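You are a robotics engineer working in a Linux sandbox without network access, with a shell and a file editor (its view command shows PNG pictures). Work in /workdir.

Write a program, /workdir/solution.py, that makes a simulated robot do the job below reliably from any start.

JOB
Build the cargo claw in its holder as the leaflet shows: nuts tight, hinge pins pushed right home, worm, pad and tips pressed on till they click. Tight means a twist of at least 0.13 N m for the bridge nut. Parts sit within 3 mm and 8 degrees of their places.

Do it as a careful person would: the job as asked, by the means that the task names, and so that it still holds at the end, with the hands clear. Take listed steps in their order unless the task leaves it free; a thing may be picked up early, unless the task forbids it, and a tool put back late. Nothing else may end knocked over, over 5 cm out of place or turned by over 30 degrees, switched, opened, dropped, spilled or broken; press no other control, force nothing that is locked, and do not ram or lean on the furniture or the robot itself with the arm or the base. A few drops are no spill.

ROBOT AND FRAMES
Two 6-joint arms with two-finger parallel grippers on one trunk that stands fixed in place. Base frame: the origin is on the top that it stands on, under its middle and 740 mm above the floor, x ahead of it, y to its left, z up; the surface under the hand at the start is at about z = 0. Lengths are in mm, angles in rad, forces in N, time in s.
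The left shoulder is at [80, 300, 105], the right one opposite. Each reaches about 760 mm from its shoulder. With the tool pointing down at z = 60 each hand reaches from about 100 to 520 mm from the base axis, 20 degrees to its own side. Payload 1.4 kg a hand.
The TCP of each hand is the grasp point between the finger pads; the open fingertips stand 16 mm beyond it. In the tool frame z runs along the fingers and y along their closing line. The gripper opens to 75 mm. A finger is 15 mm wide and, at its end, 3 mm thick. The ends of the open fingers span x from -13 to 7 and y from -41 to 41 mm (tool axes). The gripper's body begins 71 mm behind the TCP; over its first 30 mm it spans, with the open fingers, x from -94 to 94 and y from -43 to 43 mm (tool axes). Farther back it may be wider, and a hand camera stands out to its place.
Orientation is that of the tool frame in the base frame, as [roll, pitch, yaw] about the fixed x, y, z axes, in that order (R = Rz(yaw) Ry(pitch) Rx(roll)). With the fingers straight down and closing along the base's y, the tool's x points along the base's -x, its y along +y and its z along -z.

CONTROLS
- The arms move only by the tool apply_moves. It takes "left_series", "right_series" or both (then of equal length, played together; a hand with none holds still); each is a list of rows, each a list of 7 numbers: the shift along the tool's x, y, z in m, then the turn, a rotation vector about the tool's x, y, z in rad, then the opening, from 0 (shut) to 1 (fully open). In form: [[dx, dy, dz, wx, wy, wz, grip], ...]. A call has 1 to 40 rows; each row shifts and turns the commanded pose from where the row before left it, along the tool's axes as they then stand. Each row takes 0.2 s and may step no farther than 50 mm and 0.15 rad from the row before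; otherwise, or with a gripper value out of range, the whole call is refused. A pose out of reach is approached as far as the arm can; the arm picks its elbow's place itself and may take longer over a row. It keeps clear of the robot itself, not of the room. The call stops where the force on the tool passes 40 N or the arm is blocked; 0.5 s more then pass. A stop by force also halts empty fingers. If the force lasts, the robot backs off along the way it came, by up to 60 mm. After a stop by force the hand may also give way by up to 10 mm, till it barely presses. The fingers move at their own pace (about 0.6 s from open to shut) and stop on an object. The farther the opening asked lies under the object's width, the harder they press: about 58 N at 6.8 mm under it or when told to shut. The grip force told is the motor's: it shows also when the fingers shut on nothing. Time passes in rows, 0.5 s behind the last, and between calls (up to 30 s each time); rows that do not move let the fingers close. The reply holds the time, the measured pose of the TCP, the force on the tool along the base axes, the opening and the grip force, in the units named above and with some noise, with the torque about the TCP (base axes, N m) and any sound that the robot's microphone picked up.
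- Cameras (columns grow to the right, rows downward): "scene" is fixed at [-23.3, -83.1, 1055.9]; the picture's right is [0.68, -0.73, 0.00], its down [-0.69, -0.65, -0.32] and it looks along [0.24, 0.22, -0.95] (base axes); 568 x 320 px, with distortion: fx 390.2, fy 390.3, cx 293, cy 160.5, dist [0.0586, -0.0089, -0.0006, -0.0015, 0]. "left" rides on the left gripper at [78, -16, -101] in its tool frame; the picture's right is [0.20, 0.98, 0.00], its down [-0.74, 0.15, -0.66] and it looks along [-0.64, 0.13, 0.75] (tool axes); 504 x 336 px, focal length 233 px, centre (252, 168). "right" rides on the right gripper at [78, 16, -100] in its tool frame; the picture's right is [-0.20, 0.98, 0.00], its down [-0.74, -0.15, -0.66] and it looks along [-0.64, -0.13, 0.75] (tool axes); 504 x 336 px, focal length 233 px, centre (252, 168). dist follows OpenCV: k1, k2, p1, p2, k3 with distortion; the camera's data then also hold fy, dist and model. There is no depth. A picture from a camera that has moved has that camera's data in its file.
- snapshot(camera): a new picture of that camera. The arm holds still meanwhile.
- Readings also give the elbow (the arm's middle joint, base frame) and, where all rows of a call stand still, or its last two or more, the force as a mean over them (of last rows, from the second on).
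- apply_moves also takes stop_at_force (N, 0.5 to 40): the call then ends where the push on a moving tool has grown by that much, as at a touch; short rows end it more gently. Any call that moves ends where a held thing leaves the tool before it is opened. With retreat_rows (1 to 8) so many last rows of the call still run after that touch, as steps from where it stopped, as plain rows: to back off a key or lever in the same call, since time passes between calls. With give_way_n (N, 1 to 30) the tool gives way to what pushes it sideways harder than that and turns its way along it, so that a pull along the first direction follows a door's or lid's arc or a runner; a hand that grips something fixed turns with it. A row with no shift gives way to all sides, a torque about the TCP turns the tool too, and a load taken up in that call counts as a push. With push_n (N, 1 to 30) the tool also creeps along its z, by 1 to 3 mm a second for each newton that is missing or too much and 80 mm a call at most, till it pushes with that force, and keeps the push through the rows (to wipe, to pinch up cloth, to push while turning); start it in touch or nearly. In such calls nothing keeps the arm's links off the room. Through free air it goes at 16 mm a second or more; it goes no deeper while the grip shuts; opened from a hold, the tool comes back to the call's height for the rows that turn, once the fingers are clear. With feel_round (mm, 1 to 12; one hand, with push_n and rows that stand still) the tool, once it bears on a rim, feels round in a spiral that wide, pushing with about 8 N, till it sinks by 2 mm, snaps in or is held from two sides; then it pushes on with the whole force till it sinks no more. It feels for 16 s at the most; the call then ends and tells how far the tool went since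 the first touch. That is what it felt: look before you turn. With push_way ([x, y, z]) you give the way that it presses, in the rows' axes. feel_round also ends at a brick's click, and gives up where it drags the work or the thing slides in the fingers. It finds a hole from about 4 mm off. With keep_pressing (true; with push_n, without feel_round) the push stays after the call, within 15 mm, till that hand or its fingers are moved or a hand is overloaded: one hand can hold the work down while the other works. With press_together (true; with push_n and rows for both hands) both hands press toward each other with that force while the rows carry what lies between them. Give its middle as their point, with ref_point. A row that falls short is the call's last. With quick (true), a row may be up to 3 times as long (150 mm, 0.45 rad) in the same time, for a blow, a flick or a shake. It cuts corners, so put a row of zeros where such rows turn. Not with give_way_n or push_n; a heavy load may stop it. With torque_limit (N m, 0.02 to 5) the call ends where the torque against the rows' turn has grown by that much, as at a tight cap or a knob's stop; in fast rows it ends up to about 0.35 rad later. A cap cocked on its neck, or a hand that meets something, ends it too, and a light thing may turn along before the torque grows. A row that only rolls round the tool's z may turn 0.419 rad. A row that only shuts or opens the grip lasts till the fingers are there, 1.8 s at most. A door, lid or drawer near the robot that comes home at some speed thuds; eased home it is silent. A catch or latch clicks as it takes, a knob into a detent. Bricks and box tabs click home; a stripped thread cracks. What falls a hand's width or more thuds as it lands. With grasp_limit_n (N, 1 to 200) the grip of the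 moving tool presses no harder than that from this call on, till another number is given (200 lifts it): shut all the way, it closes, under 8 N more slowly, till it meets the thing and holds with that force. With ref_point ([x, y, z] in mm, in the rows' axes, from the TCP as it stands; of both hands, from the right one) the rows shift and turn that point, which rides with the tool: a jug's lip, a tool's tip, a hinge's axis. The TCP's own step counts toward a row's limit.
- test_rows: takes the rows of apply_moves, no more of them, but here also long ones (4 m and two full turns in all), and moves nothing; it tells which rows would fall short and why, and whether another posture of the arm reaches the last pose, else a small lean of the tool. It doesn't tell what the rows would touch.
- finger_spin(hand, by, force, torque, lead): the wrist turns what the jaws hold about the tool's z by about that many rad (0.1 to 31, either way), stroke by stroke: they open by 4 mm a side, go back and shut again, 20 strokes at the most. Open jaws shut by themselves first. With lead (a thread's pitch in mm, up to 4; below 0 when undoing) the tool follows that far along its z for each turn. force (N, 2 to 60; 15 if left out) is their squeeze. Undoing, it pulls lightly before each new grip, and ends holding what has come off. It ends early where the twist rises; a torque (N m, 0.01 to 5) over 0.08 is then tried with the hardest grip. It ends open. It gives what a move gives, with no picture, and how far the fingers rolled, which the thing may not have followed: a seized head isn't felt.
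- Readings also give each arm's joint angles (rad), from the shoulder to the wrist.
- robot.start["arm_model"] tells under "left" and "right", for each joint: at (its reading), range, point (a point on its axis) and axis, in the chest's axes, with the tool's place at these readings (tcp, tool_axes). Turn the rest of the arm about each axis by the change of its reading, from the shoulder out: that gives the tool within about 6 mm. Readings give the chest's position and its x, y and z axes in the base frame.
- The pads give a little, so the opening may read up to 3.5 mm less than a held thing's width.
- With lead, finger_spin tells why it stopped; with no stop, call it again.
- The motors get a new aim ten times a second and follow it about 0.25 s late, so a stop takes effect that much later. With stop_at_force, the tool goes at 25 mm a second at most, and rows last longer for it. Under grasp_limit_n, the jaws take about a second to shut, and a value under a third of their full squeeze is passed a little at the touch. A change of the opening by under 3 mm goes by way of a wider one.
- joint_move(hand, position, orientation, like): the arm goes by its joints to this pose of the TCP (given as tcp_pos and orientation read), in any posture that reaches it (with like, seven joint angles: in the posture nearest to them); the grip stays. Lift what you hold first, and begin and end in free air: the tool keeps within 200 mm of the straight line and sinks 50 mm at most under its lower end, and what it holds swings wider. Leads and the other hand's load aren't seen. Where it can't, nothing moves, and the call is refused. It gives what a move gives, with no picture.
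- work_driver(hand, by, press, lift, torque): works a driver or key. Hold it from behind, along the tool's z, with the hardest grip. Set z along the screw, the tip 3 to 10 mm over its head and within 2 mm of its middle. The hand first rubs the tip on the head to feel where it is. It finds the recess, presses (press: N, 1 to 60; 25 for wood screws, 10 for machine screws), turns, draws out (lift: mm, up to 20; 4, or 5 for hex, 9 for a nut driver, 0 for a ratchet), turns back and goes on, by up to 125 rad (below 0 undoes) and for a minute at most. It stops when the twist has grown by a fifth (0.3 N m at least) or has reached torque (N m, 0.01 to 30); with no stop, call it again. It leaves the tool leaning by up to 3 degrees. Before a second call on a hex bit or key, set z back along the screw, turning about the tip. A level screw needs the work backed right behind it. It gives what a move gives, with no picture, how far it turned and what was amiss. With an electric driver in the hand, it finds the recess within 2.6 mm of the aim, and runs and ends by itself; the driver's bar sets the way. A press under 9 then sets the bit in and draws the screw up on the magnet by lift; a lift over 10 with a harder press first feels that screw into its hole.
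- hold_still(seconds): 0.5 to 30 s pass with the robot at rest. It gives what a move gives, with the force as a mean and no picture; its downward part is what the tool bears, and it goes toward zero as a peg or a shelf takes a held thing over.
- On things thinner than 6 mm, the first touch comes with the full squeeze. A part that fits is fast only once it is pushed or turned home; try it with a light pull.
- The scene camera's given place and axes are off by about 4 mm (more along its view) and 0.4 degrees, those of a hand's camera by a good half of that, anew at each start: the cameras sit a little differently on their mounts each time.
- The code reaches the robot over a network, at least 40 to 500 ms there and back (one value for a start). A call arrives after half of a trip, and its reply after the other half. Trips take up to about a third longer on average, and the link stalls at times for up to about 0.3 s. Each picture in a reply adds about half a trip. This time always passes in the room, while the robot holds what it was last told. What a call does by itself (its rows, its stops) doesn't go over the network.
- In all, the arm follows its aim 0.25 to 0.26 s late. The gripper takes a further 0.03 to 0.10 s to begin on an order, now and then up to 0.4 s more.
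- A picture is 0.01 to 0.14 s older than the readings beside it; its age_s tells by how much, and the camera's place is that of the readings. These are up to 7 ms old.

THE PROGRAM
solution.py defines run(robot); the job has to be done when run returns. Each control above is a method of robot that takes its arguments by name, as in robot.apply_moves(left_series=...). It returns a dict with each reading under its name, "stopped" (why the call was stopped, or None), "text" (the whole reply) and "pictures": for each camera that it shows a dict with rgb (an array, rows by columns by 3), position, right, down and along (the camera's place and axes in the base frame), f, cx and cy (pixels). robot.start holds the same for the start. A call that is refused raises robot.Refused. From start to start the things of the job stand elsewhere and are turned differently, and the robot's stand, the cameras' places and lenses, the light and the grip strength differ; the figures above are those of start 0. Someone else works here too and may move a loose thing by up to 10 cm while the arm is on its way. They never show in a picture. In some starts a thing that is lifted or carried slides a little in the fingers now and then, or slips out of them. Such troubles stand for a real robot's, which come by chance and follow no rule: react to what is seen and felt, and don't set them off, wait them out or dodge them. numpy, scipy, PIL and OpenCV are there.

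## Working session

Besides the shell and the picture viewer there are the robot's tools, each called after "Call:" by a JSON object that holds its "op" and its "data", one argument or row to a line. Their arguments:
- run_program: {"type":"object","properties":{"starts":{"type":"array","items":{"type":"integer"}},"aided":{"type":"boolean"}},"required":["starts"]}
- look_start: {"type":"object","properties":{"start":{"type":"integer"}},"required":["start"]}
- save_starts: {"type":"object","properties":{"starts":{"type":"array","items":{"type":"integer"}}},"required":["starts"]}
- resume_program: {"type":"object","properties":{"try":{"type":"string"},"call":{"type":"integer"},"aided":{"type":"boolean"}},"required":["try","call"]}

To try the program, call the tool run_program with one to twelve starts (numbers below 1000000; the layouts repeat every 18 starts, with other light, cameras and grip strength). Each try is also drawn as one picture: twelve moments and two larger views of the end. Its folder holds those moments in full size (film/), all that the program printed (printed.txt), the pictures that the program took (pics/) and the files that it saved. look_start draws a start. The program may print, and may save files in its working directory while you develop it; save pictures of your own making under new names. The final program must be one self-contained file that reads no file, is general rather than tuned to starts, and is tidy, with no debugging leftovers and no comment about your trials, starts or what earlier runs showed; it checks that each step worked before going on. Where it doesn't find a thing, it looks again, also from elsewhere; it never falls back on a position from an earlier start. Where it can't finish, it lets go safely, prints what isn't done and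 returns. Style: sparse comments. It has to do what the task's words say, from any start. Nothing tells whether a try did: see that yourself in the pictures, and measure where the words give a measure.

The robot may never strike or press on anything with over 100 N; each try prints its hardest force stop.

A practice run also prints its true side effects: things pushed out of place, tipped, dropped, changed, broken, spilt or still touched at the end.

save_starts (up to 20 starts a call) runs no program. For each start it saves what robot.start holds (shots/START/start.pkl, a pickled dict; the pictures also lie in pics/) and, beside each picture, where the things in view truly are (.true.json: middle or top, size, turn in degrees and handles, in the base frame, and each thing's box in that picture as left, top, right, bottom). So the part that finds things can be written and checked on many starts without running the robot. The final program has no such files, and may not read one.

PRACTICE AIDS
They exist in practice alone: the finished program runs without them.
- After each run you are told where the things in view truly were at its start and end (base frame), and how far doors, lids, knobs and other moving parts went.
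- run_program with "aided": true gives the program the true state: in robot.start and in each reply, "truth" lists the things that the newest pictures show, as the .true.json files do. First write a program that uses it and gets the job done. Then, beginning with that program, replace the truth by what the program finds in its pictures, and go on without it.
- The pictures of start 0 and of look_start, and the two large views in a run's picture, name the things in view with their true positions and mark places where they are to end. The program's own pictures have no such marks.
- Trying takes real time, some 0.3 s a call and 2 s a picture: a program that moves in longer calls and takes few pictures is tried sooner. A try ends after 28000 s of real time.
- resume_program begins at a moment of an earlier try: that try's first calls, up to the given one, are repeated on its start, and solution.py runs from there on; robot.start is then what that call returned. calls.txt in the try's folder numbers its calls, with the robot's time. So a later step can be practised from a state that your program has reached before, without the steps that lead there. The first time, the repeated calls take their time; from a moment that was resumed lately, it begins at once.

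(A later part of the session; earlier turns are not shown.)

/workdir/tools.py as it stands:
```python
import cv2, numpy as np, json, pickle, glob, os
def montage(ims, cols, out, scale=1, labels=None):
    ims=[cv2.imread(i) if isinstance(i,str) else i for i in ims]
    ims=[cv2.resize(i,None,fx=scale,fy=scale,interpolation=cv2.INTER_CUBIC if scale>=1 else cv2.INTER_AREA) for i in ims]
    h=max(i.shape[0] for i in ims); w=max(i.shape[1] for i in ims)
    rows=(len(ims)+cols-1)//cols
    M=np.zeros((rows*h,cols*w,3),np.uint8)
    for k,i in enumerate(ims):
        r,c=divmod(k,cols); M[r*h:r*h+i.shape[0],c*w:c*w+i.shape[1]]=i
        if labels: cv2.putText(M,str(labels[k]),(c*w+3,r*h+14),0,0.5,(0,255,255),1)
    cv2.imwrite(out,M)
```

```bash
cd /workdir; cat src/i_plan.py src/k_job.py; cat drive.py
```

```text
# ---------------------------------------------------------------- choosing grips

Ledge = namedtuple("Ledge", "depth room centre")
Stance = namedtuple("Stance", "cost turn out")
Move = namedtuple("Move", "cost arm part seat hold width out put")
NO_MOVE = Move(np.inf, *[None] * 7)
WIDE, LOOSE, HOVER = 14, 4, 10


class Seat:
    """Where the hand leaves a part: its pose on a parent, the ledges that it may catch on (how far short of home,
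    the room to either side and the middle of that room), the forces to press it home with, how far it then sinks
    by itself, and the play that it has there. The gate is the first narrow ledge."""

    def __init__(self, kind, parent, T, ledges=(), presses=(5,), clicks=False, sinks=0, way=-UP, nose=(0, 0, 0),
                 turns=None, play=spread([0.3, 0.3, 0.15], 0.4)):
        self.kind, self.parent, self.T, self.part = kind, parent, T, None
        self.ledges = [Ledge(depth, np.array([x, y], float), np.r_[centre or 0, 0]) for depth, x, y, *centre in ledges]
        self.gate = next((ledge for ledge in self.ledges if ledge.room.min() < 2), None)
        self.entry = ledges[0][0] if ledges else 0
        self.presses, self.clicks, self.sinks, self.play = presses, clicks, sinks, play
        self.own_axes, self.nose = np.vstack([np.eye(3)[np.equal(way, 0)], way]), np.array(nose, float)
        self.turns = kind.turns if turns is None else turns

    def pose(self):
        return self.parent.pose() @ self.T if self.parent else self.T

    def axes(self):
        """Two directions across the part's way, and that way."""
        return self.own_axes @ self.pose()[:3, :3].T

    def way(self):
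        return self.axes()[2]


class Planner(Bench):
    """Chooses arms, grips and the order of like parts."""

    def ease(self, arm, terrain, poses, points, least=0.07):
        """A cost for each tool pose that grows near the joints' ends and near obstacles."""
        Q = arm.joints_for(poses)
        room, cost = arm.link.room(Q), np.full(len(Q), np.inf)
        tilt = np.degrees(np.arccos(np.clip(-poses[:, 2, 2], -1, 1)))
        ok = (room > least) & (tilt < 68)
        clear, awkward = terrain.around(arm, Q[ok], points), 0.5 * Q[ok, 4] ** 2 + np.maximum(tilt[ok] - 46, 0) / 5
        cost[ok] = np.where(clear > 0, 0.12 / room[ok] + 3.5 / np.maximum(clear, 1) + awkward, np.inf)
        return cost

    def stances(self, arm, terrain, kind, W, turns, grips, opening, lift, least=0.07):
        """For each grip, the best way to stand at a part at W, to move it by lift, and to leave it."""
        poses = (W @ turns @ grips[:, None]).reshape(-1, 4, 4)
        points, body = hand_points(opening)[::2], apply(W, kind.shape.V)
        cost = self.ease(arm, terrain, poses, points, least)
        for share in (1, 0.5):
            ok = np.isfinite(cost)
            cost[ok] = np.maximum(cost[ok], 0.6 * self.ease(arm, terrain, moved(poses[ok], share * lift), points, least))
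        leaving, outs = np.full(len(poses), np.inf), np.zeros((len(poses), 3))
        for slant in (0, 0.5, 1, 2):
            ok = np.flatnonzero(np.isfinite(cost) & (leaving > 0.4 + slant / 2))
            ways = (1 - slant) * UP - slant * poses[ok, :3, 2]
            ways /= norm(ways, axis=1)[:, None]
            tip = np.einsum("nij,nj->ni", apply(poses[ok], points), ways).min(1)
            out = ways * ((ways @ body.T).max(1) - tip + 9)[:, None]
            effort = np.max([self.ease(arm, terrain, moved(poses[ok], share * out), points, least) for share in (0.3, 0.65, 1)], 0)
            effort = 0.3 * effort + slant / 2 + norm(out, axis=1) / 200
            better = effort < leaving[ok]
            leaving[ok[better]], outs[ok[better]] = effort[better], out[better]
        near = norm(apply(poses, HAND_BODY[::8])[..., :2] - arm.link.base[:2], axis=2).min(1)
        cost += leaving + np.clip((130 - near) / 30, 0, 3)
        for name, T, penalty in self.shunned:
            if name == arm.name:
                cost[(abs(poses - T)[:, :3] < [0.15, 0.15, 0.15, 8]).all((1, 2))] += penalty
        cost, outs = cost.reshape(len(grips), -1), outs.reshape(len(grips), -1, 3)
        return [Stance(cost[g, k], turns[k], outs[g, k]) for g, k in enumerate(cost.argmin(1))]

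    def lift(self, part):
        return UP * (HOVER + 22 if part.kind is FINGER else 22) if part.exit is None else part.exit

    def moves(self, parts, seats, ghosts=()):
        """The best move of each part to each seat, with room left for parts in the seats called ghosts."""
        kind, best = seats[0].kind, {}
        for arm in self.hands:
            plain = self.terrain(arm)
            for width in np.unique(kind.widths):
                grips, costs = kind.grips[kind.widths == width], kind.costs[kind.widths == width]
                picks = [self.stances(arm, self.terrain(arm, part) if part in self.things else plain, kind, part.pose(),
                                      kind.turns, grips, width + WIDE, self.lift(part)) for part in parts]
                used = np.flatnonzero(np.isfinite([[stance.cost for stance in pick] for pick in picks]).any(0))
                for seat in seats if len(used) else ():
                    others = [(kind, other.pose()) for other in ghosts if other is not seat]
                    puts = self.stances(arm, self.terrain(arm, None, others) if others else plain, kind, seat.pose(), seat.turns,
                                        grips[used], width + LOOSE, -seat.way() * (seat.entry + HOVER))
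                    for (part, pick), (g, put) in itertools.product(zip(parts, picks), zip(used, puts)):
                        cost = costs[g] + pick[g].cost + 1.5 * put.cost + 0.3 * (arm is not self.active)
                        if cost < best.get((part, seat), NO_MOVE).cost:
                            best[part, seat] = Move(cost, arm, part, seat, pick[g].turn @ grips[g], width, pick[g].out,
                                                    seat.pose() @ put.turn @ grips[g])
        return {pair: best.get(pair, NO_MOVE) for pair in itertools.product(parts, seats)}

    def next_pair(self, parts, seats):
        """Shares out the parts among the seats; returns the pair that would be hardest to do last."""
        cost = {pair: min(move.cost, 40) for pair, move in self.moves(parts, seats, seats).items()}
        shares = [list(zip(chosen, order)) for chosen in itertools.combinations(parts, min(len(parts), len(seats)))
                  for order in itertools.permutations(seats, len(chosen))]
        log("  costs", np.array([[cost[p, s] for s in seats] for p in parts]).round(1).tolist())  #dev
        return max(min(shares, key=lambda pairs: sum(cost[pair] ** 2 for pair in pairs)), key=cost.get)

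    def allowed(self, move):
        """Asks the robot's own guard about both ends of a move."""
        self.use(move.arm)
        for T, away in ((move.part.pose() @ move.hold, 0), (move.put, -move.seat.way() * (move.seat.entry + HOVER))):
            if not move.arm.admits(moved(T, away)):
                self.shunned.append((move.arm.name, T, np.inf))
                return False
        return True

    def plan(self, part, seat):
        """The best move of a part to a seat that the robot allows."""
        for _ in range(10):
            move = self.moves([part], [seat])[part, seat]
            if move is NO_MOVE or self.allowed(move):
                return move
        return NO_MOVE

    def spots(self, kind):
        """For a few places on bare table, the roomiest and handiest first, a seat for each heading."""
        taken = np.vstack([apply(thing.pose(), thing.shape.V)[::3, :2] for thing in self.things if not thing.parent])
        plate = apply(self.holder.pose(), surface(HOLDER.shape.solids[:1], 20))[:, :2]
        cells = CELLS[::2, ::2][(self.table & (CELLS[..., 0] > 110) & (CELLS[..., 0] < NEAR - 30))[::2, ::2]]
        room = norm(cells[:, None, :2] - np.vstack([taken, plate]), axis=2).min(1) - kind.radius
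        reach = np.array([norm(cells - arm.link.base, axis=1) for arm in self.hands])
        worth = np.where((room > 22) & (reach.min(0) > 170), np.minimum(room, 60) - reach.max(0) / 5, -np.inf)
        headings = (0,) if kind.round else range(0, 360 // (1 if kind is PIN else len(kind.turns)), 30)
        for _ in range(8):
            if np.isfinite(worth.max()):
                spot = cells[worth.argmax()]
                worth[norm(cells - spot, axis=1) < 90] = -np.inf
                yield [Seat(kind, None, shift(*spot) @ turn_z(heading) @ kind.upright) for heading in headings]

    def relay(self, part, seat):
        """The move to the best stop on the table on the way to a seat, with the cost of both legs."""
        best = np.inf, None
        for k, stops in enumerate(self.spots(part.kind)):
            first = self.moves([part], stops)
            stops = [stop for stop in stops if first[part, stop] is not NO_MOVE]
            probes = [Thing(Belief(), part.kind, stop.pose(), 0) for stop in stops]
            second = self.moves(probes, [seat]) if stops else {}
            costs = [(first[part, stop].cost + second[probe, seat].cost, stop) for stop, probe in zip(stops, probes)]
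            best = min([best, *costs], key=lambda pair: pair[0])
            log("  relay", np.round([c for c, _ in costs], 1))  #dev
            if best[0] < 9 + 3 * k:
                break
        move = self.plan(part, best[1]) if best[1] else NO_MOVE
        return move if move is NO_MOVE else move._replace(cost=best[0])
# ---------------------------------------------------------------- the job

NUT_HOME, PITCH, TIGHT, STROKE = 88.2, 0.8, 0.25, 8
SNAP = (6.5, 10, 15, 22)
TIME_ALLOWED = 6000


class Job(Handler):
    def __init__(self, robot):
        super().__init__(robot)
        self.shunned, self.lost, self.done = [], None, []

    def find(self, kind):
        enough = lambda: len(self.all(kind)) >= kind.count
        if self.lost is not None:
            self.look_round(self.lost * [1, 1, 0], (280, 330), done=enough)
        if not enough():
            self.seen[:] = False
            self.search(self.holder.centre() if self.lost is None else self.lost, enough, 12)
        self.lost = None
        if not self.loose(kind):
            raise Setback(f"no {kind.name} was found")

    def transfer(self, move):
        log("MOVE %.0f" % self.robot.clock, move.seat.kind.name, move.arm.name, "%.1f" % move.cost, move.part.centre().round(), "->", move.seat.pose()[:3, 3].round(), "lean %.0f" % angle(move.hold[:3, 2], -UP), apply(move.hold, PINCH), move.out)  #dev
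        # A stance that fails stays on this list.
        self.shunned.append((move.arm.name, move.part.pose() @ move.hold, 6))
        self.pick(move)
        self.shunned[-1] = move.arm.name, move.put, 2
        self.place(move.arm, move.seat)
        self.shunned.pop()

    def put_down(self, arm):
        """Stands the held part on bare table."""
        self.check_grip(arm)
        terrain, spots = self.terrain(arm), sum(self.spots(arm.held.kind), [])
        cost = lambda spot: self.stance_for(arm, spot, terrain).cost + norm(spot.T[:3, 3] - arm.tool()[:3, 3]) / 100
        if np.isinf(cost(spot := min(spots, key=cost))):
            self.regard(arm)
            spot = min(spots, key=cost)
        self.place(arm, spot)

    def free_hands(self):
        for arm in self.arms:
            if arm.refuge is not None:
                arm.relax()
                if not arm.held and arm.squeeze > 5:
                    arm.wait(3, max(arm.width, NUT.widths[0]) + 8)
                self.leave(arm, 35)
            if arm.held:
                self.put_down(arm)

    def attempt(self, step, tries):
        """Repeats a step until it succeeds, with free hands for each new try."""
        for _ in range(tries):
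            try:
                self.free_hands()
                return step()
            except (Setback, self.robot.Refused) as setback:
                log("SETBACK %.0f" % self.robot.clock, setback)  #dev
                trouble = str(setback)
            if max(arm.clock for arm in self.arms) > TIME_ALLOWED:
                break
        raise Setback(trouble)

    def fill_one(self, seats):
        empty, kind = [seat for seat in seats if not seat.part], seats[0].kind
        if not empty:
            return
        self.find(kind)
        parts = self.loose(kind)
        part, seat = self.next_pair(parts, empty) if len(empty) > 1 else (parts[0], empty[0])
        move = self.plan(part, seat)
        if move.cost > 12 and (detour := self.relay(part, seat)).cost < move.cost:
            self.transfer(detour)
            move = self.plan(part, seat)
        if move is NO_MOVE:
            self.look_round(part.centre(), (260, 200))
            raise Setback(f"the {kind.name} cannot be reached")
        self.transfer(move)

    def fill(self, seats):
        while not all(seat.part for seat in seats):
            self.attempt(lambda: self.fill_one(seats), 6)
            checkpoint(self)  #dev
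        self.done.append(seats[0].kind.name)
        return [seat.part for seat in seats]

    def widest_sweep(self, nut):
        """The move that takes hold of a nut on its stud, and the turns that the hand can make from there."""
        turns, choices = frame(spin(2, rad(np.arange(0, -720, -STROKE)))), []
        points, home = hand_points(NUT.widths[0] + 10)[::2], moved(nut.pose(), UP * (NUT_HOME - nut.local()[2, 3]))
        for arm in self.hands:
            terrain = self.terrain(arm, nut)
            for grip, cost in zip(NUT.grips, NUT.costs):
                ease = np.max([self.ease(arm, terrain, moved(home @ turns @ grip, UP * rise), points) for rise in (0, 25)], 0)
                for _, run in itertools.groupby(range(len(turns)), lambda k: ease[k] < 3):
                    run = list(run)[1:-1]
                    if len(run) > 4 and ease[run[0]] < 3:
                        move = Move(30 / len(run) + cost + ease[run].mean() / 2, arm, nut, None, turns[run[0]] @ grip, NUT.widths[0], 20 * UP, None)
                        choices.append((move, turns[:len(run)]))
        if not choices:
            raise Setback("the nut cannot be reached")
        return min(choices, key=lambda choice: choice[0].cost)

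    def stroke(self, arm, poses, free):
        """Turns a gripped nut through tool poses, after so many free steps one by one until it is tight.
        Returns the number of steps made."""
        reached = int(np.clip(free, 0, len(poses) - 1))
        if reached and not arm.sweep(poses[:reached + 1], -2.5 * UP, PINCH):
            return int(np.argmin([norm(rotvec(arm.tool()[:3, :3].T @ T[:3, :3])) for T in poses]))
        while reached < len(poses) - 1 and arm.moment[2] < TIGHT and arm.width > NUT.widths[0] - 4:
            reached += 1
            arm.sweep(poses[reached:reached + 1], -2.5 * UP, PINCH)
            log("  twisted", reached, arm.moment)  #dev
        return reached

    def tighten(self, nut):
        """Screws a nut down, stroke by stroke, until the twist shows it to be tight."""
        move, turns = self.widest_sweep(nut)
        arm, opening = move.arm, move.width + 10
        log("TIGHTEN %.0f" % self.robot.clock, arm.name, "lean %.0f" % angle(move.hold[:3, 2], -UP), STROKE * len(turns))  #dev
        self.approach(move, opening)
        for count in range(3600 // (STROKE * len(turns))):
            left = nut.origin[2, 3] - NUT_HOME
            free = (left - 0.1) / PITCH * 360 / STROKE
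            arm.shut(30 if free > len(turns) else 200)
            if abs(arm.width - move.width + 1) > 3:
                raise Setback("the jaws missed the nut")
            reached = self.stroke(arm, nut.pose() @ turns @ move.hold, free)
            tight = arm.moment[2] > TIGHT
            log("  stroke %.0f" % self.robot.clock, "%.2f" % left, reached, arm.moment, arm.force, arm.width, arm.squeeze, tell(self, nut))  #dev
            nut.origin = moved(nut.origin, -UP * min(PITCH * STROKE * reached / 360, left))
            if tight:
                arm.relax()
            arm.wait(2, opening)
            if tight:
                arm.refuge = moved(arm.tool(), move.out)
                self.leave(arm)
                view = View(arm, self.things)  #dev
                log("  tight", tell(self, nut))  #dev
                if left > 1.5:
                    raise Setback("the nut binds before it is down")
                return
            arm.sweep(nut.pose() @ turns[reached::-1] @ move.hold, 0 * UP, PINCH)
            if count % 4 == 0:
                self.gauge(View(arm, self.things))
            arm.settle(nut.pose() @ move.hold, PINCH, leeway(UP, 1.8, 1.6, 3, 8), 2)
        raise Setback("the nut does not get tight")

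    def build_drive(self):
        holder, snug = self.holder, spread(0.15, [0.2, 0.2, 0.01])
        servo, = self.fill([Seat(SERVO, holder, shift(z=26.65), [(8, 0.75, 0.9)], (3,), sinks=12,
                                 play=spread([0.4, 0.45, 0.1], [0.15, 0.15, 0.7]))])
        worm, = self.fill([Seat(WORM, servo, shift(z=37.5), [(6.5, 1.3, 1.3)], SNAP, True, play=snug)])
        self.fill([Seat(BUSH, worm, shift(z=21.4), [(10.6, 1.3, 1.3)], play=snug)])
        bridge, = self.fill([Seat(BRIDGE, holder, shift(z=77), [(21.65, 1.3, 1.3), (7.1, 3, 3)])])
        for nut in self.fill([Seat(NUT, holder, shift(x, 0, 93), [(5.65, 1.3, 1.3)], play=snug) for x in (-STUD, STUD)]):
            self.attempt(lambda: self.tighten(nut), 4)
        self.done.append("tightening")
        self.fill([Seat(PAD, bridge, shift(z=11.65), [(6.35, 1.3, 1.3)], SNAP, True, play=snug)])

    def build_fingers(self):
        holder, hinge = self.holder, adjoint(shift(z=HINGE[2] - 51.6))
        play = hinge @ spread([0.5, 0.25, 0.15], [0.4, 1.3, 0.6]) @ hinge.T
        ledges = [(45.5, 3.5, 4, 1.2), (28.5, 3, 3, 1.2), (22, 3, 0.7, 1.2), (5.9, 1, 3)]
        fingers = self.fill([Seat(FINGER, holder, clevis @ shift(HINGE[0], 0, 51.6), ledges, (3,), play=play)
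                             for clevis in CLEVISES])
        rolls = np.array([turn @ turn_x(deg) for turn in PIN.turns for deg in (0, -4, 4, -6.5, 6.5)])
        self.fill([Seat(PIN, holder, clevis @ shift(HINGE[0], -12.9, HINGE[2]) @ turn_z(90), [(23.2, 1.4, 1.2), (16.3, 3, 3)],
                        (5, 10, 15), way=(1, 0, 0), nose=(23.2, 0, 0), turns=rolls, play=spread(0.4, [3, 2, 2])) for clevis in CLEVISES])
        self.fill([Seat(TIP, finger, shift(4.9, 0, 89.8), [(11.2, 1, 1)], SNAP, True) for finger in fingers])

    def finish(self):
        """Lets go of whatever is held, and takes the hands away."""
        try:
            self.attempt(lambda: self.use(None), 4)
        except Setback as trouble:
            print("The hands could not be cleared:", trouble)


def run(robot):
    job = Job(robot)
    try:
        job.wake()
        job.attempt(job.survey, 2)
        job.build_drive()
        job.build_fingers()
        print("The claw is built.")
    except Setback as trouble:
        steps = ["servo", "worm", "bush", "bridge", "nut", "tightening", "pad", "finger", "pin", "tip"]
        print(f"Stopped: {trouble}. Not done: {', '.join(step for step in steps if step not in job.done)}.")
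    job.finish()
import sys; sys.path.insert(0,'/workdir')
from lib import *
import traceback,resource
CAP=2150
class Cap(Exception): pass
def run(robot):
    n=int(re.findall(r'start(\d+)',os.getcwd())[0])
    robot=Spy(robot); b=Job(robot); pickle.dump(robot.start,open('start.pkl','wb')); spy_views(b)
    fill,send,attempt=Job.fill,Arm.send,Job.attempt
    def snd(a,*k,**o):
        if robot.clock>CAP: raise Cap()
        return send(a,*k,**o)
    def att(b,step,tries):
        try: return attempt(b,step,min(tries,4))
        except Setback as e:
            log('FAILED',e)
            if tries==6: raise
    def fil(b,seats):
        seats=[s for s in seats if s.parent is not None]
        if not seats: return [None]
        try: return fill(b,seats)
        except Setback as e:
            log('FAILED',seats[0].kind.name,e); return [s.part for s in seats if s.part or len(seats)==1]
    def find(b,kind,old=Job.find):
        if getattr(b,'gone',{}).get(kind.name,0)>=1 and not b.loose(kind): raise Setback('gone')
        if getattr(b,'gone',{}).get(kind.name,0)>=1: return
        try: old(b,kind)
        finally:
            if len(b.all(kind))<kind.count: b.gone={**getattr(b,'gone',{}),kind.name:1}
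    Job.fill,Arm.send,Job.attempt,Job.find=fil,snd,att,find
    try:
        b.wake(); b.attempt(b.survey,2); dump(b)
        log('SURVEY',robot.clock,[a.name for a in b.hands],b.ends,{k.name:len(b.all(k)) for k in PARTS if len(b.all(k))!=k.count},truth_error(b,[t for r in RECORD for t in r['truth'] or []])[:0])
        b.build_drive()
        b.build_fingers()
        b.finish()
    except Cap: log('CAPPED')
    except Exception: log('CRASH',traceback.format_exc()[-900:])
    log('END',robot.clock,len(RECORD),'cpu %.0f'%time.process_time(),'rss',resource.getrusage(0).ru_maxrss//1000)
    pickle.dump(RECORD,open('rec.pkl','wb')); dump(b,'end.pkl')
```

```bash
cd /workdir; cat lib.py fake.py t13.py
```

```text
import glob,os,sys,pickle,time
sys.path.insert(0,'/workdir')
for _f in sorted(glob.glob('/workdir/src/*.py')): exec(compile(open(_f).read(),_f,'exec'))
from tools import montage
np.set_printoptions(precision=2,suppress=True,linewidth=170)
def draw(pic,lines,k=3,win=None,gam=0.7):
    im=pic.rgb[:,:,::-1]
    if win is None: win=(0,0,504,336)
    x0,y0,w,h=win
    M=np.array([[k,0,-k*x0+(k-1)/2],[0,k,-k*y0+(k-1)/2]],float)
    o=cv2.warpAffine(im,M,(int(w*k),int(h*k)),flags=cv2.INTER_CUBIC); o=(255*np.clip(o/230.,0,1)**gam).astype(np.uint8)
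    for uv,c in lines:
        for i,p in enumerate(uv):
            q=M@[p[0],p[1],1]
            if abs(q).max()>1e4: continue
            cc=c if isinstance(c,tuple) else ((0,200,0) if c[i]>0.3 else (0,0,255))
            cv2.circle(o,(int(q[0]*8),int(q[1]*8)),8,cc,-1,cv2.LINE_AA,3)
    return o
def fituv(f): return (f.line.pic.project(apply(f.T,f.line.X)),f.w)
class Fake:
    def __init__(s,n): s.start=pickle.load(open(f'/workdir/shots/{n}/start.pkl','rb'))
DOWN=np.diag([-1,1,-1.])
def lean(a,t,p=(0,0,0),roll=0): return frame((turn_z(a)@turn_y(-t)@turn_z(roll))[:3,:3]@DOWN,p)
def which(robot):
    p=robot.start['pictures']['scene']['position']
    return int(np.argmin([np.linalg.norm(pickle.load(open(f'/workdir/shots/{s}/start.pkl','rb'))['pictures']['scene']['position']-p) for s in range(18)]))
def notes(t): return [l for l in t.split('\n') if l.strip() and not any(l.startswith(k) for k in ('clock','left_','right_','chest')) and 'allow a turn' not in l and l!='taken' and not l.startswith(('stops so far','hardest press'))]
LOG=open('log.txt','w') if 'runs' in os.getcwd() else sys.stdout
def log(*a): print(*a,file=LOG,flush=True)
RECORD=[]; FITS=[]
class Spy:
    "wraps the robot: keeps the last truth"
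    def __init__(s,robot): s.r=robot; s.start=robot.start; s.Refused=robot.Refused; s.truth=robot.start.get('truth'); s.clock=0; s.calls=0
    def __getattr__(s,k):
        f=getattr(s.r,k)
        def g(*a,**kw):
            r=f(*a,**kw); s.calls+=1; s.last=r; s.clock=r.get('clock',s.clock)
            if k=='snapshot': s.truth=r.get('truth')
            return r
        return g
def record(v,b,**kw):
    A=v.arm; os.makedirs('mine',exist_ok=True); j=os.path.abspath('mine/%03d.png'%len(RECORD)); cv2.imwrite(j,v.pic.rgb[:,:,::-1],[cv2.IMWRITE_PNG_COMPRESSION,1])
    RECORD.append(dict(h=A.name,png=j,f=v.pic.f,c=v.pic.centre+0.5,q=[a.q.copy() for a in b.arms],way=A.way.copy(),w=[a.width for a in b.arms],truth=b.robot.truth,C=A.camera()[0],**kw))
def replay(b,r):
    for a,q,w in zip(b.arms,r['q'],r['w']): a.note(a.link.pose(q)); a.width=w
    A=b.arms[r['h']=='right']; A.way=r['way'].copy()
    return A,Picture(dict(rgb=rgb_of(r),f=r['f'],cx=r['c'][0],cy=r['c'][1]))
def refine(builder,P,obs,fixed=(),iters=4,psig=3.0,wide=2.0,verbose=True):
    """obs: list of dict(pic,T,T0,cov,others). joint fit of parameters and poses"""
    keys=[k for k in P if k not in fixed]; P=dict(P); P0=dict(P)
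    for it in range(iters):
        sh=Shape(builder(P)); dV=[]
        for k in keys:
            Q=dict(P); Q[k]+=0.01; dV.append((np.vstack([V for V,_ in builder(Q)])-sh.V)/0.01)
        dV=np.array(dV); A=np.eye(len(keys))/psig**2; b=np.array([(P0[k]-P[k]) for k in keys])/psig**2; sc=[]
        for o in obs:
            f=Fit(o['pic'],sh,o['T0'],o['cov'],o.get('others',()),o['T'],(wide if it<iters-2 else 1.2,),step=o.get('step',2.5))
            o['T']=f.T; o['fit']=f; l=f.line; sc.append(f.score)
            if f.count<6: continue
            r,w,J=l.match(f.T,wide*0.7 if it<iters-2 else 0.8)
            e=sh.ends[l.edge]; dX=dV[:,e[:,0]]*(1-l.t)[None,:,None]+dV[:,e[:,1]]*l.t[None,:,None]
            K=np.einsum('knj,nj->nk',dX,J[:,:3]); pr=inv(o['cov'])
            Hjj=J.T@(J*w[:,None])+pr; Hjk=J.T@(K*w[:,None]); gj=J.T@(w*r)-pr@untwist(inv(o['T0'])@f.T)
            A+=K.T@(K*w[:,None])-Hjk.T@np.linalg.solve(Hjj,Hjk); b+=K.T@(w*r)-Hjk.T@np.linalg.solve(Hjj,gj)
        d=np.linalg.solve(A,b)
        for k,x in zip(keys,d): P[k]+=x
    sd=np.sqrt(np.diag(inv(A)))
    if verbose: print('score',np.mean(sc).round(3),', '.join('%s=%.2f'%(k,P[k])+('?' if s>0.25 else '') for k,s in zip(keys,sd)))
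    return P
def G(p): return type('o',(),p)
SH={'bearing bridge':'bridge','bridge nut':'nut','bronze bush':'bush','claw servo':'servo','hinge pin':'pin','palm pad':'pad','rubber tip':'tip','toothed finger':'finger','worm gear':'worm'}
def tpose(t):
    "pose of my model from a truth entry (upright things)"
    n=SH[t['name']]; c=t['centre']; y=t['yaw']; T=shift(c[0],c[1],t['foot_top_z'][0])
    if n=='servo': return T@turn_z(y+90)@shift(0,-10.1)
    if n=='finger': return T@turn_z(y)@shift(1.3)
    if n=='bridge': return T@turn_z(y+90)
    if n=='pin': return shift(*c)@turn_z(y+90)@shift(1)
    return T@turn_z(y)
class Rec:
    def __init__(s,d): s.start=pickle.load(open(d+'/start.pkl','rb')); s.rec=pickle.load(open(d+'/rec.pkl','rb'))
    def truths(s):
        T={}
        for r in s.rec:
            for t in r['truth'] or []:
                if t['name'] in SH: T[(t['name'],tuple(t['centre']))]=t
        return [T[k] for k in sorted(T)]
DBG=[]
def spy_views(b):
    "record every view"
    old=View.__init__
    def init(v,arm,things,pic=None):
        old(v,arm,things,pic)
        if pic is None: record(v,b,tag=sys._getframe(1).f_code.co_name,clock=b.robot.clock)
    View.__init__=init
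def truth_error(b,TR):
    o=[]
    for th in b.things:
        m=[t for t in TR if SH.get(t['name'])==th.kind.name and norm(tpose(t)[:3,3]-th.pose()[:3,3])<25]
        if m:
            e=tpose(m[0])[:3,3]-th.pose()[:3,3]; dy=0 if th.kind.round else wrap(yaw_of(tpose(m[0]))-yaw_of(th.pose()),360/len(th.kind.turns) if th.kind is not PIN else 360)
            if norm(e)>3.5 or abs(dy)>4: o.append('%s e%.0f y%.0f'%(th.kind.name,norm(e),dy))
        else: o.append('%s@%s/%.0f'%(th.kind.name,th.pose()[:2,3].round().astype(int),yaw_of(th.pose())))
    return ' '.join(o)
def dump(b,name='bench.pkl'):
    r=b.robot; b.robot=None
    for a in b.arms: a.robot=None
    class P(pickle.Pickler):
        def persistent_id(s,o):
            if isinstance(o,Kind): return ('k',o.name)
            if isinstance(o,Shape):
                for k in KINDS.values():
                    if k.shape is o: return ('s',k.name)
    P(open(name,'wb')).dump(b); b.robot=r
    for a in b.arms: a.robot=r
def undump(name,robot=None):
    class U(pickle.Unpickler):
        def persistent_load(s,p): return KINDS[p[1]] if p[0]=='k' else KINDS[p[1]].shape
    b=U(open(name,'rb')).load(); b.robot=robot
    for a in b.arms: a.robot=robot
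    return b
KINDS={k.name:k for k in PARTS+[HOLDER,RACK]}
SHOWN=[0]
def show(view,fits):
    "log the fits of a view and keep a picture of them"
    SHOWN[0]+=1; n=len(RECORD)-1
    log('    #%d'%n,' '.join('%s:%.2f/%.1f%s'%(t.kind.name,f.score,f.surprise,'' if f.good else '!') for t,f in fits), (untwist(inv(shift(*PINCH))@fits[0][0].local())[:3] if isinstance(fits[0][0].parent,Arm) else ''))
    if RECORD: RECORD[-1]['fits']=[(t.kind.name,f.T,f.good,f.line.pic.project(apply(f.T,f.line.X)).astype(np.float32),getattr(f,'w',np.zeros(len(f.line))).astype(np.float32)) for t,f in fits]; RECORD[-1]['items']=[(t.kind.name,inv(view.arm.camera()[0])@t.pose()) for t in view.things]; RECORD[-1]['lens']=view.arm.lens_pose()
def tell(b,part):
    m=[t for t in getattr(b.robot,'truth',None) or [] if SH.get(t['name'])==part.kind.name and norm(t['centre']-part.centre())<25]
    h=[t for t in getattr(b.robot,'truth',None) or [] if 'holder' in t['name']]
    return ['true %s yaw %s z %s'%(np.array(t['centre']),t['yaw'],t['foot_top_z']) for t in m]
def checkpoint(b):
    if 'runs' in os.getcwd():
        n=b.robot.calls; dump(b,'bench%d.pkl'%n); log('CHECKPOINT',n,b.robot.clock,'cpu %.0f'%time.process_time()); pickle.dump(RECORD,open('rec.pkl','wb'))

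def rgb_of(r): return cv2.imread(r['png'])[:,:,::-1].copy() if isinstance(r['png'],str) else cv2.imdecode(r['png'],1)
def pic_of(r): return Picture(dict(rgb=rgb_of(r),f=r['f'],cx=r['c'][0],cy=r['c'][1]))
def resume(robot,path):
    "continue from a checkpoint pickle"
    robot=Spy(robot); b=undump('/workdir/runs/'+path,robot); robot.calls=int(re.findall(r'\d+',path)[-1]); robot.clock=robot.start['clock']; spy_views(b)
    b.__dict__.setdefault('shunned',[])
    for a in b.arms:
        if not hasattr(a,'flex'): a.flex,a.strain=b.belief.add(0,a.FLEX/2),np.zeros(6)
    return b
BIAS=[0]
def TEST_BIAS(k): return BIAS[0]*(k==0)
"offline check of planning logic: perfect arm, no pictures"
import lib
from lib import *
import traceback,resource
RNG=np.random.default_rng(0)
class Sim:
    class Refused(Exception): pass
    def __init__(s,n): s.start=Fake(n).start; s.clock=0; s.truth=None; s.calls=0
    def test_rows(s,**k): return dict(text='every row is in reach')
CUR=dict(seat=None,stop=0,nut=0)
def fake_send(a,aims,opening=None,**o):
    a.opening=a.opening if opening is None else opening
    aims=a.spaced(aims); a.robot.clock+=0.2*len(aims)+0.8; a.clock=a.robot.clock; a.aim=aims[-1]; a.note(a.link.pose(a.aim)); a.force=np.zeros(3); a.moment=np.zeros(3)
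    seat=CUR['seat']
    if a.held and seat:
        off=B.offset(a.held,seat)
        if norm(off[:2])<12:
            if off[2]>CUR['stop']+1.5 and CUR.get('hit'): CUR.update(stop=0,hit=False)
            if off[2]<CUR['stop']:
                a.note(a.link.pose(a.joints_for(moved(a.tool(),seat.way()*(off[2]-CUR['stop']))))); a.force=-5*seat.way(); CUR['hit']=True
                if CUR['stop']==0 and seat.clicks: a.clicks+=1
    if a.opening==0:
        a.width=B.mv.width-1
        if not a.held:
            CUR['nut']+=len(aims)
            if CUR['nut']>290: a.moment[2]=0.3
    else: a.width=a.opening
    a.squeeze=58*(a.opening==0)
    return True
class F: shown=1; good=True; score=.8; surprise=0; alike=True; change=np.zeros(6)
class FV:
    def __init__(s,arm,things): s.arm=arm; arm.robot.clock+=0.5
    def measure(s,t,*a,**k): FITS.append((t,F)); return F
    def sees(s,*a): return True
    def fit(s,*a): return F
    def take(s,*a): pass
def push(a,f,p,rows=3): a.send([a.joints_for(moved(a.tool(),unit(f)*1.2))]*4)
Arm.push=push; Arm.strain_for=lambda a,*k:np.zeros(6)
Arm.send=fake_send; Arm.shut=lambda a,n=0:a.wait(2,0); Arm.sync=lambda a,q:None; Arm.lead=lambda a,c,q:0*c
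lib.View=FV; lib.show=lambda *a:None; Bench.look=lambda b,arm:FV(arm,[])
KEEP=("MOVE","SETBACK","TIGHTEN")+tuple(sys.argv[2:])
lib.log=lambda *a:print(*a) if str(a[0]).startswith(KEEP) else None
oa=Handler.approach
def approach(b,m,o): b.mv=m; CUR.update(seat=None,nut=0); oa(b,m,o)
Handler.approach=approach
oc=Handler.carry
def carry(b,arm,seat): CUR['seat']=None; s=oc(b,arm,seat); CUR.update(seat=seat,stop=(seat.gate.depth if seat.gate else 0)*(RNG.random()<0.3),hit=False); return s
Handler.carry=carry
L=pickle.load(open('/workdir/layouts.pkl','rb'))
def setup(n):
    global B
    B=Job(Sim(n)); things,B.table,e=L[n]; B.ends=[min(e[0],-430),max(e[1],430)]; B.seen[:]=True
    for a in B.arms: a.lens=inv(a.link.pose(a.q))@camera_pose(B.robot.start['pictures'][a.name]); a.read=lambda r:None; a.send([B.parked(a)],12)
    for k,T in things: B.things.append(Thing(B.belief,KINDS[k],T,spread(1,1)))
    B.holder,B.rack=B.all(HOLDER)[0],B.all(RACK)[0]
    B.belief.P*=0.003
    return B
if __name__=='__main__':
  for n in map(int,sys.argv[1].split(',')):
    print('=====',n); t0=time.time(); setup(n)
    try: B.build_drive(); B.build_fingers(); B.finish()
    except Exception: print(traceback.format_exc()[-900:])
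    print('clock',B.robot.clock,'cpu',time.time()-t0,'rss',resource.getrusage(0).ru_maxrss/1000)
"offline test of the fallen-part fit on recorded pictures"
from lib import *
class FakeArm:
    def __init__(s,r,lens): s.C=r['C']; s.width=r['w'][r['h']=='right']; s.l=lens; s.belief=None
    def camera(s): return s.C,None
    def lens_pose(s): return s.l
def test(run,kind,ids,spot,bench='end.pkl'):
    R=Rec('runs/'+run); b=undump(f'runs/{run}/{bench}'); S=[]
    for i in ids:
        r=R.rec[i]; v=View(FakeArm(r,b.arms[r['h']=='right'].lens_pose()),b.things,pic_of(r))
        t0=time.time(); g=Glimpse(v,kind,[b.holder,b.rack]); P=list(g.spots())
        0 and print(i,'%.2f s'%(time.time()-t0),[p.round().tolist() for p in P][:4],[(t['centre'],t['yaw'],t['foot_top_z']) for t in r['truth'] or [] if SH.get(t['name'])==kind.name and norm(np.subtract(t['centre'][:2],spot[:2]))<40])
        if g.focus(spot): S.append(g)
    t0=time.time(); s,W=fallen_pose(kind,S[:3]); print(s,'%.1f s'%(time.time()-t0))
    ims=[]
    for g in S[:3]:
        l=Outline(g.pic,kind.shape,inv(g.camera)@W,g.scene); c=g.pixels.mean(0); ims.append(draw(g.pic,[(l.uv,(0,255,0))],3,(c[0]-60,c[1]-60,120,120)))
    return np.hstack(ims+[0*ims[0]]*(3-len(ims)))
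if __name__=='__main__':
    ims=[test('018_start3',TIP,[241,242,243,244],np.array([273,-300,8.])),test('018_start1',SERVO,range(42,56),np.array([321,-360,50.]))]
    R=Rec('runs/018_start9'); ids=[i for i,r in enumerate(R.rec) if any('finger' in t['name'] and t['centre'][2]<12 for t in r['truth'] or [])]; print(ids)
    ims.append(test('018_start9',FINGER,ids[:5],np.array([103,-111,6.])))
    cv2.imwrite('v/a.png',np.vstack(ims))
```

```bash
cd /workdir; cat src/c_fit.py; cat an9.py; cat sub.py; cat lg
```

```text
# ---------------------------------------------------------------- fitting shapes to pictures

class Picture:
    """One picture of a hand camera, with its colour gradients."""

    def __init__(self, data):
        self.rgb = np.asarray(data["rgb"], np.uint8)
        self.f = float(data["f"])
        self.centre = np.array([data["cx"], data["cy"]], float) - 0.5
        self.size = np.array(self.rgb.shape[1::-1])
        self.smooth = cv2.GaussianBlur(self.rgb.astype(np.float32) @ CHANNELS.T, (0, 0), 0.6)
        gain = (110 / (cv2.blur(self.smooth[..., 0], (9, 9)) + 30))[..., None] ** 0.6 / 32
        self.gx = cv2.Scharr(self.smooth, -1, 1, 0) * gain
        self.gy = cv2.Scharr(self.smooth, -1, 0, 1) * gain
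        self.floor = max(1.2, 1.6 * float(np.median(norm(self.gx[::3, ::3], axis=2))))

    def project(self, X):
        return self.f * X[..., :2] / np.maximum(X[..., 2:], 1e-3) + self.centre

    def rays(self, uv):
        return np.concatenate([(uv - self.centre) / self.f, np.ones(np.shape(uv)[:-1] + (1,))], -1)

    def inside(self, uv, margin=3):
        return ((uv > margin) & (uv < self.size - 1 - margin)).all(-1)

    @cached_property
    def direction_maps(self):
        """Evidence of an edge across each of eight directions."""
        xx, xy, yy = (np.einsum("ijk,ijk->ij", *pair) for pair in itertools.combinations_with_replacement((self.gx, self.gy), 2))
        turns = np.arange(8, dtype=np.float32) * np.float32(np.pi / 4)
        across = [np.sqrt(abs(xx + yy + (xx - yy) * np.cos(a) + 2 * xy * np.sin(a)) / 2) for a in turns]
        excess = [np.maximum(across[k] - across[k - 4] - 0.5 * self.floor, 0) for k in range(8)]
        return [cv2.GaussianBlur(s / (s + 5), (0, 0), 1.0) for s in excess]

    @cached_property
    def tints(self):
        """The tint number of each pixel. The table is the bluest of the large light areas."""
        rgb = cv2.GaussianBlur(self.rgb.astype(np.float32), (0, 0), 0.7)
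        sample = rgb[::4, ::4][rgb[::4, ::4, 1] > min(75, rgb[::4, ::4, 1].mean())] + 1
        warmth = np.log(sample[:, 0] / sample[:, 2])
        mode = np.percentile(warmth, 8, method="nearest")
        for _ in range(3):
            near = abs(warmth - mode) < 0.05
            mode = warmth[near].mean()
        rgb *= np.float32(MATERIALS["table"][0] / np.median(sample[near], axis=0))
        r, g, b = cv2.split(np.log(rgb + 12))
        traits = (r + g + b) / 3, r - b, g - (r + b) / 2
        return np.argmin([np.log(1 + sum(((t - m) / s) ** 2 for t, m, s in zip(traits, mean, sd)) / 5)
                          + float(np.log(sd).sum()) / 4 for mean, sd in TINTS.values()], axis=0)

    def spacing(self, thing, T):
        """Pixels between the points of a thing's outline."""
        return float(np.clip(thing.radius * self.f / norm(apply(T, thing.middle)) / 25, 1.3, 3))

    def window(self, X, most=900):
        """An even grid of pixels over some points and their surroundings."""
        uv = self.project(X)
        rim = 4 + 0.1 * np.ptp(uv, axis=0).max()
        low, high = (np.clip(end, 0, self.size).astype(int) for end in (uv.min(0) - rim, uv.max(0) + rim + 1))
        step = int(np.sqrt(np.prod(high - low) / most)) + 1
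        return np.moveaxis(np.mgrid[low[0]:high[0]:step, low[1]:high[1]:step], 0, -1)


def grown(mask, by):
    """A mask widened by so many pixels, or narrowed if by is below zero."""
    change = cv2.dilate if by > 0 else cv2.erode
    return change(mask.astype(np.uint8), np.ones((2 * abs(by) + 1,) * 2, np.uint8)) > 0


def first_hits(items, rays):
    """Depth, item number, solid, material and normal of what camera rays meet among (shape, pose) items."""
    n = len(rays)
    depth, item, solid = np.full(n, np.inf), np.full(n, -1), np.zeros(n, int)
    material, normal = np.zeros(n, int), np.zeros((n, 3))
    for k, (shape, T) in enumerate(items):
        d, s, nrm = shape.cast(T, rays)
        m = d < depth
        depth[m], item[m], solid[m], material[m], normal[m] = d[m], k, s[m], shape.material[s[m]], nrm[m]
    return depth, item, solid, material, normal


class Outline:
    """The visible edge points of a shape at a pose, and the edges that the picture has near them."""

    def __init__(self, pic, shape, T, others=(), step=2.5):
        self.pic = pic
        edge, t = shape.edge_points(T, pic.f, step)
        A, B = shape.V[shape.ends[edge, 0]], shape.V[shape.ends[edge, 1]]
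        X = A + (B - A) * t[:, None]
        P = apply(T, X)
        uv = pic.project(P)
        d = pic.project(apply(T, X + (B - A) * 0.01)) - uv
        n = np.c_[-d[:, 1], d[:, 0]] / (norm(d, axis=1)[:, None] + 1e-12)
        keep = np.flatnonzero(pic.inside(uv) & (P[:, 2] > 20))
        edge, t, X, P, uv, n = (a[keep] for a in (edge, t, X, P, uv, n))
        hits = first_hits([(shape, T), *others], pic.rays(np.vstack([uv - 0.5 * n, uv + 0.5 * n])))
        depth, item, solid, material, normal = (a.reshape(2, len(uv), *a.shape[1:]) for a in hits)
        z = P[:, 2]
        own = (item == 0) & (solid == shape.owner[edge]) & (depth < z * 1.04)
        hidden = ((depth < z * 0.985) & ~own).any(0)
        depth = np.minimum(depth, 1e4)
        crease = (normal[0] * normal[1]).sum(1) < 0.85
        differs = material[0] != material[1]
        seen = own.any(0) & ~hidden & (differs | crease | (abs(depth[0] - depth[1]) > 0.05 * z))
        self.edge, self.t, self.X, self.uv, self.n = (a[seen] for a in (edge, t, X, uv, n))
        material = material[:, seen]
        self.rim = (item[0] != item[1])[seen]
        self.weight = np.where(differs[seen], 1.0, 0.6)
        self.change = COLOUR[material[1]] - COLOUR[material[0]]
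        sure = np.where(STEADY[material].all(0), 25, 75)
        self.change[abs(self.change[:, 0]) < sure, 0] = 0
        self.change[norm(self.change, axis=1) < 18] = 0

    def __len__(self):
        return len(self.X)

    def best_shifts(self, reach, count=1):
        """Whole-pixel shifts that lay the outline best on the picture's edges, with their scores."""
        maps, total = self.pic.direction_maps, np.zeros((2 * reach + 1,) * 2, np.float32)
        maps = [cv2.copyMakeBorder(m, *[reach] * 4, cv2.BORDER_CONSTANT, value=0.1) for m in maps]
        way = np.round(np.arctan2(self.n[:, 1], self.n[:, 0]) * 8 / np.pi).astype(int) % 8
        for (u, v), k, w in zip(np.round(self.uv).astype(int), way, self.weight):
            total += np.float32(w) * maps[k][v:v + 2 * reach + 1, u:u + 2 * reach + 1]
        peaks = np.argwhere(total >= cv2.dilate(total, np.ones((7, 7), np.uint8)))
        peaks = peaks[np.argsort(-total[peaks[:, 0], peaks[:, 1]])[:count]]
        return [(np.array([u, v]) - reach, total[v, u] / self.weight.sum()) for v, u in peaks]

    def search(self, reach):
        """Finds the edge candidates along each normal."""
        pic, s = self.pic, np.arange(-reach, reach + 0.1, 0.5)
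        at = (self.uv[:, None] + self.n[:, None] * s[None, :, None]).astype(np.float32)
        gx, gy = (cv2.remap(g, at, None, cv2.INTER_CUBIC, borderMode=cv2.BORDER_CONSTANT) for g in (pic.gx, pic.gy))
        nx, ny = self.n[:, :1, None], self.n[:, 1:, None]
        g = gx * nx + gy * ny
        size, stray = norm(g, axis=2), norm(gy * nx - gx * ny, axis=2)
        e = self.change / (norm(self.change, axis=1)[:, None] + 1e-9)
        g[self.change[:, 0] == 0, :, 0] *= 0.25
        agree = np.einsum("ijk,ik->ij", g, e) / (norm(g, axis=2) + 1e-9)
        gate = np.where(self.change.any(1)[:, None], np.clip((agree + 0.3) / 0.7, 0.03, 1), 1)
        left, mid, right = size[:, :-2], size[:, 1:-1], size[:, 2:]
        strength = np.maximum(mid - 0.8 * stray[:, 1:-1] - 0.7 * pic.floor, 0)
        strength = strength / (strength + 4) * gate[:, 1:-1] * ((mid >= left) & (mid > right))
        offset = s[1:-1] + 0.25 * (left - right) / np.minimum(left - 2 * mid + right, -1e-6)
        top = np.argsort(-strength, axis=1)[:, :4]
        self.strength = np.take_along_axis(strength, top, 1)
        self.offset = np.clip(np.take_along_axis(offset, top, 1), -reach, reach)

    def match(self, T, sigma):
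        """Residuals, their weights and their derivatives by a twist of the shape."""
        P = apply(T, self.X)
        gap = self.offset - ((self.pic.project(P) - self.uv) * self.n).sum(1)[:, None]
        like = self.strength * np.exp(-0.5 * (gap / sigma) ** 2)
        share = like / (like.sum(1)[:, None] + 0.12)
        w = share.sum(1)
        residual = (share * gap).sum(1) / (w + 1e-9)
        g = np.c_[self.n, -(self.n * P[:, :2]).sum(1) / P[:, 2]] * (self.pic.f / P[:, 2:]) @ T[:3, :3]
        return residual, w * self.weight, np.c_[g, np.cross(self.X, g)]


class Fit:
    """A shape's pose in the camera, refined from a prior (T0, cov) by the picture's edges."""

    def __init__(self, pic, shape, T0, cov, others=(), start=None, rounds=(3.0, 1.5), step=2.5, noise=0.8):
        prior = inv(cov)
        self.T = T0 if start is None else start
        self.score, self.count, self.info, self.surprise = 0.0, 0, np.zeros((6, 6)), 0.0
        for wide in rounds:
            line = self.line = Outline(pic, shape, self.T, others, step)
            if len(line) < 6:
                self.score = 0.0
                return
            line.search(2 * wide + 1)
            for sigma in np.geomspace(wide, max(0.7, wide / 2.5), 6):
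                r, w, J = line.match(self.T, sigma)
                self.info = J.T @ (J * w[:, None]) / noise ** 2
                pull = J.T @ (w * r) / noise ** 2 - prior @ untwist(inv(T0) @ self.T)
                self.T = self.T @ twist(np.linalg.solve(self.info + prior, pull))
            self.residual, self.w, _ = line.match(self.T, 0.7)
            self.score, self.count = self.w.sum() / line.weight.sum(), len(line)
        off = untwist(inv(T0) @ self.T)
        self.surprise = float(np.sqrt(off @ prior @ off))
        self.cov = inv(self.info + prior)


def search_fit(pic, shape, T0, cov, others=(), reach=20, tries=2, step=2.5):
    """Like Fit, but first slides the outline over the picture by up to reach pixels."""
    line = Outline(pic, shape, T0, others, 1.6 * step)
    if len(line) < 6:
        return Fit(pic, shape, T0, cov, others, step=step)
    line.search(2)
    J = line.match(T0, 1)[2]
    gain = np.linalg.solve(J.T @ J + inv(cov), J.T @ line.n)
    fits, shifts = [], line.best_shifts(int(reach), tries)
    for d, score in shifts:
        if score > 0.8 * shifts[0][1]:
            fits.append(Fit(pic, shape, T0, cov, others, T0 @ twist(gain @ d), (4.0, 2.5, 1.3), step))
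    return max(fits, key=lambda f: f.score - 0.01 * f.surprise)
from lib import *
num=lambda s:[float(x) for x in re.findall(r'-?\d+\.\d*',s)]
for d in sorted(glob.glob('runs/'+sys.argv[1])):
    L=open(d+'/log.txt').read()
    for blk in L.split('\nMOVE')[1:]:
        h=blk.split('\n')[0]
        if h.split()[1]!=sys.argv[2] or 'aligned' not in blk: continue
        tr=blk.split('  aligned')[1:]; o=[]
        for t in tr:
            a=num(t.split('\n')[0])[:3]; P=[num(l)[:3] for l in t.split('\n') if l.startswith('  pressed')]; b=[num(l)[:3] for l in t.split('\n') if l.startswith('  bearing')]
            o.append((a,P,b))
        fm=lambda v:'%.1f,%.1f,%.0f'%tuple(v)
        a,P,b=o[-1]; rel=re.findall(r'released.*true (\[.*?\]) yaw (\S+) z (\[.*?\])',blk)
        print(d[-2:],h.split()[0],h.split()[2][0],re.findall(r'lean (\d+)',h)[0],'n%d'%len(o),'al',fm(a),'>',' '.join(fm(p) for p in P[:2]),'..',fm(P[-1]),'| seen',fm(b[0]) if b else '',rel[0][2] if rel else '')
def sub(f,a,b,n=1):
    s=open(f).read(); assert s.count(a)==n,(f,a,s.count(a)); open(f,'w').write(s.replace(a,b))
#!/bin/bash
# lg run from [n] [extra-exclude]
f=$(ls -d runs/$1)/log.txt
sed -n "/$2/,\$p" $f | grep -v -E "^search|^  travel${4:+|$4}" | sed -E "s/np.float64//g; s/array//g; s/([0-9]\.[0-9])[0-9]+/\1/g; s/[][(),']/ /g; s/ +/ /g; s/-0\. /0 /g; s/([0-9])\. /\1 /g" | cut -c1-${W:-170} | head -${3:-60}
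```

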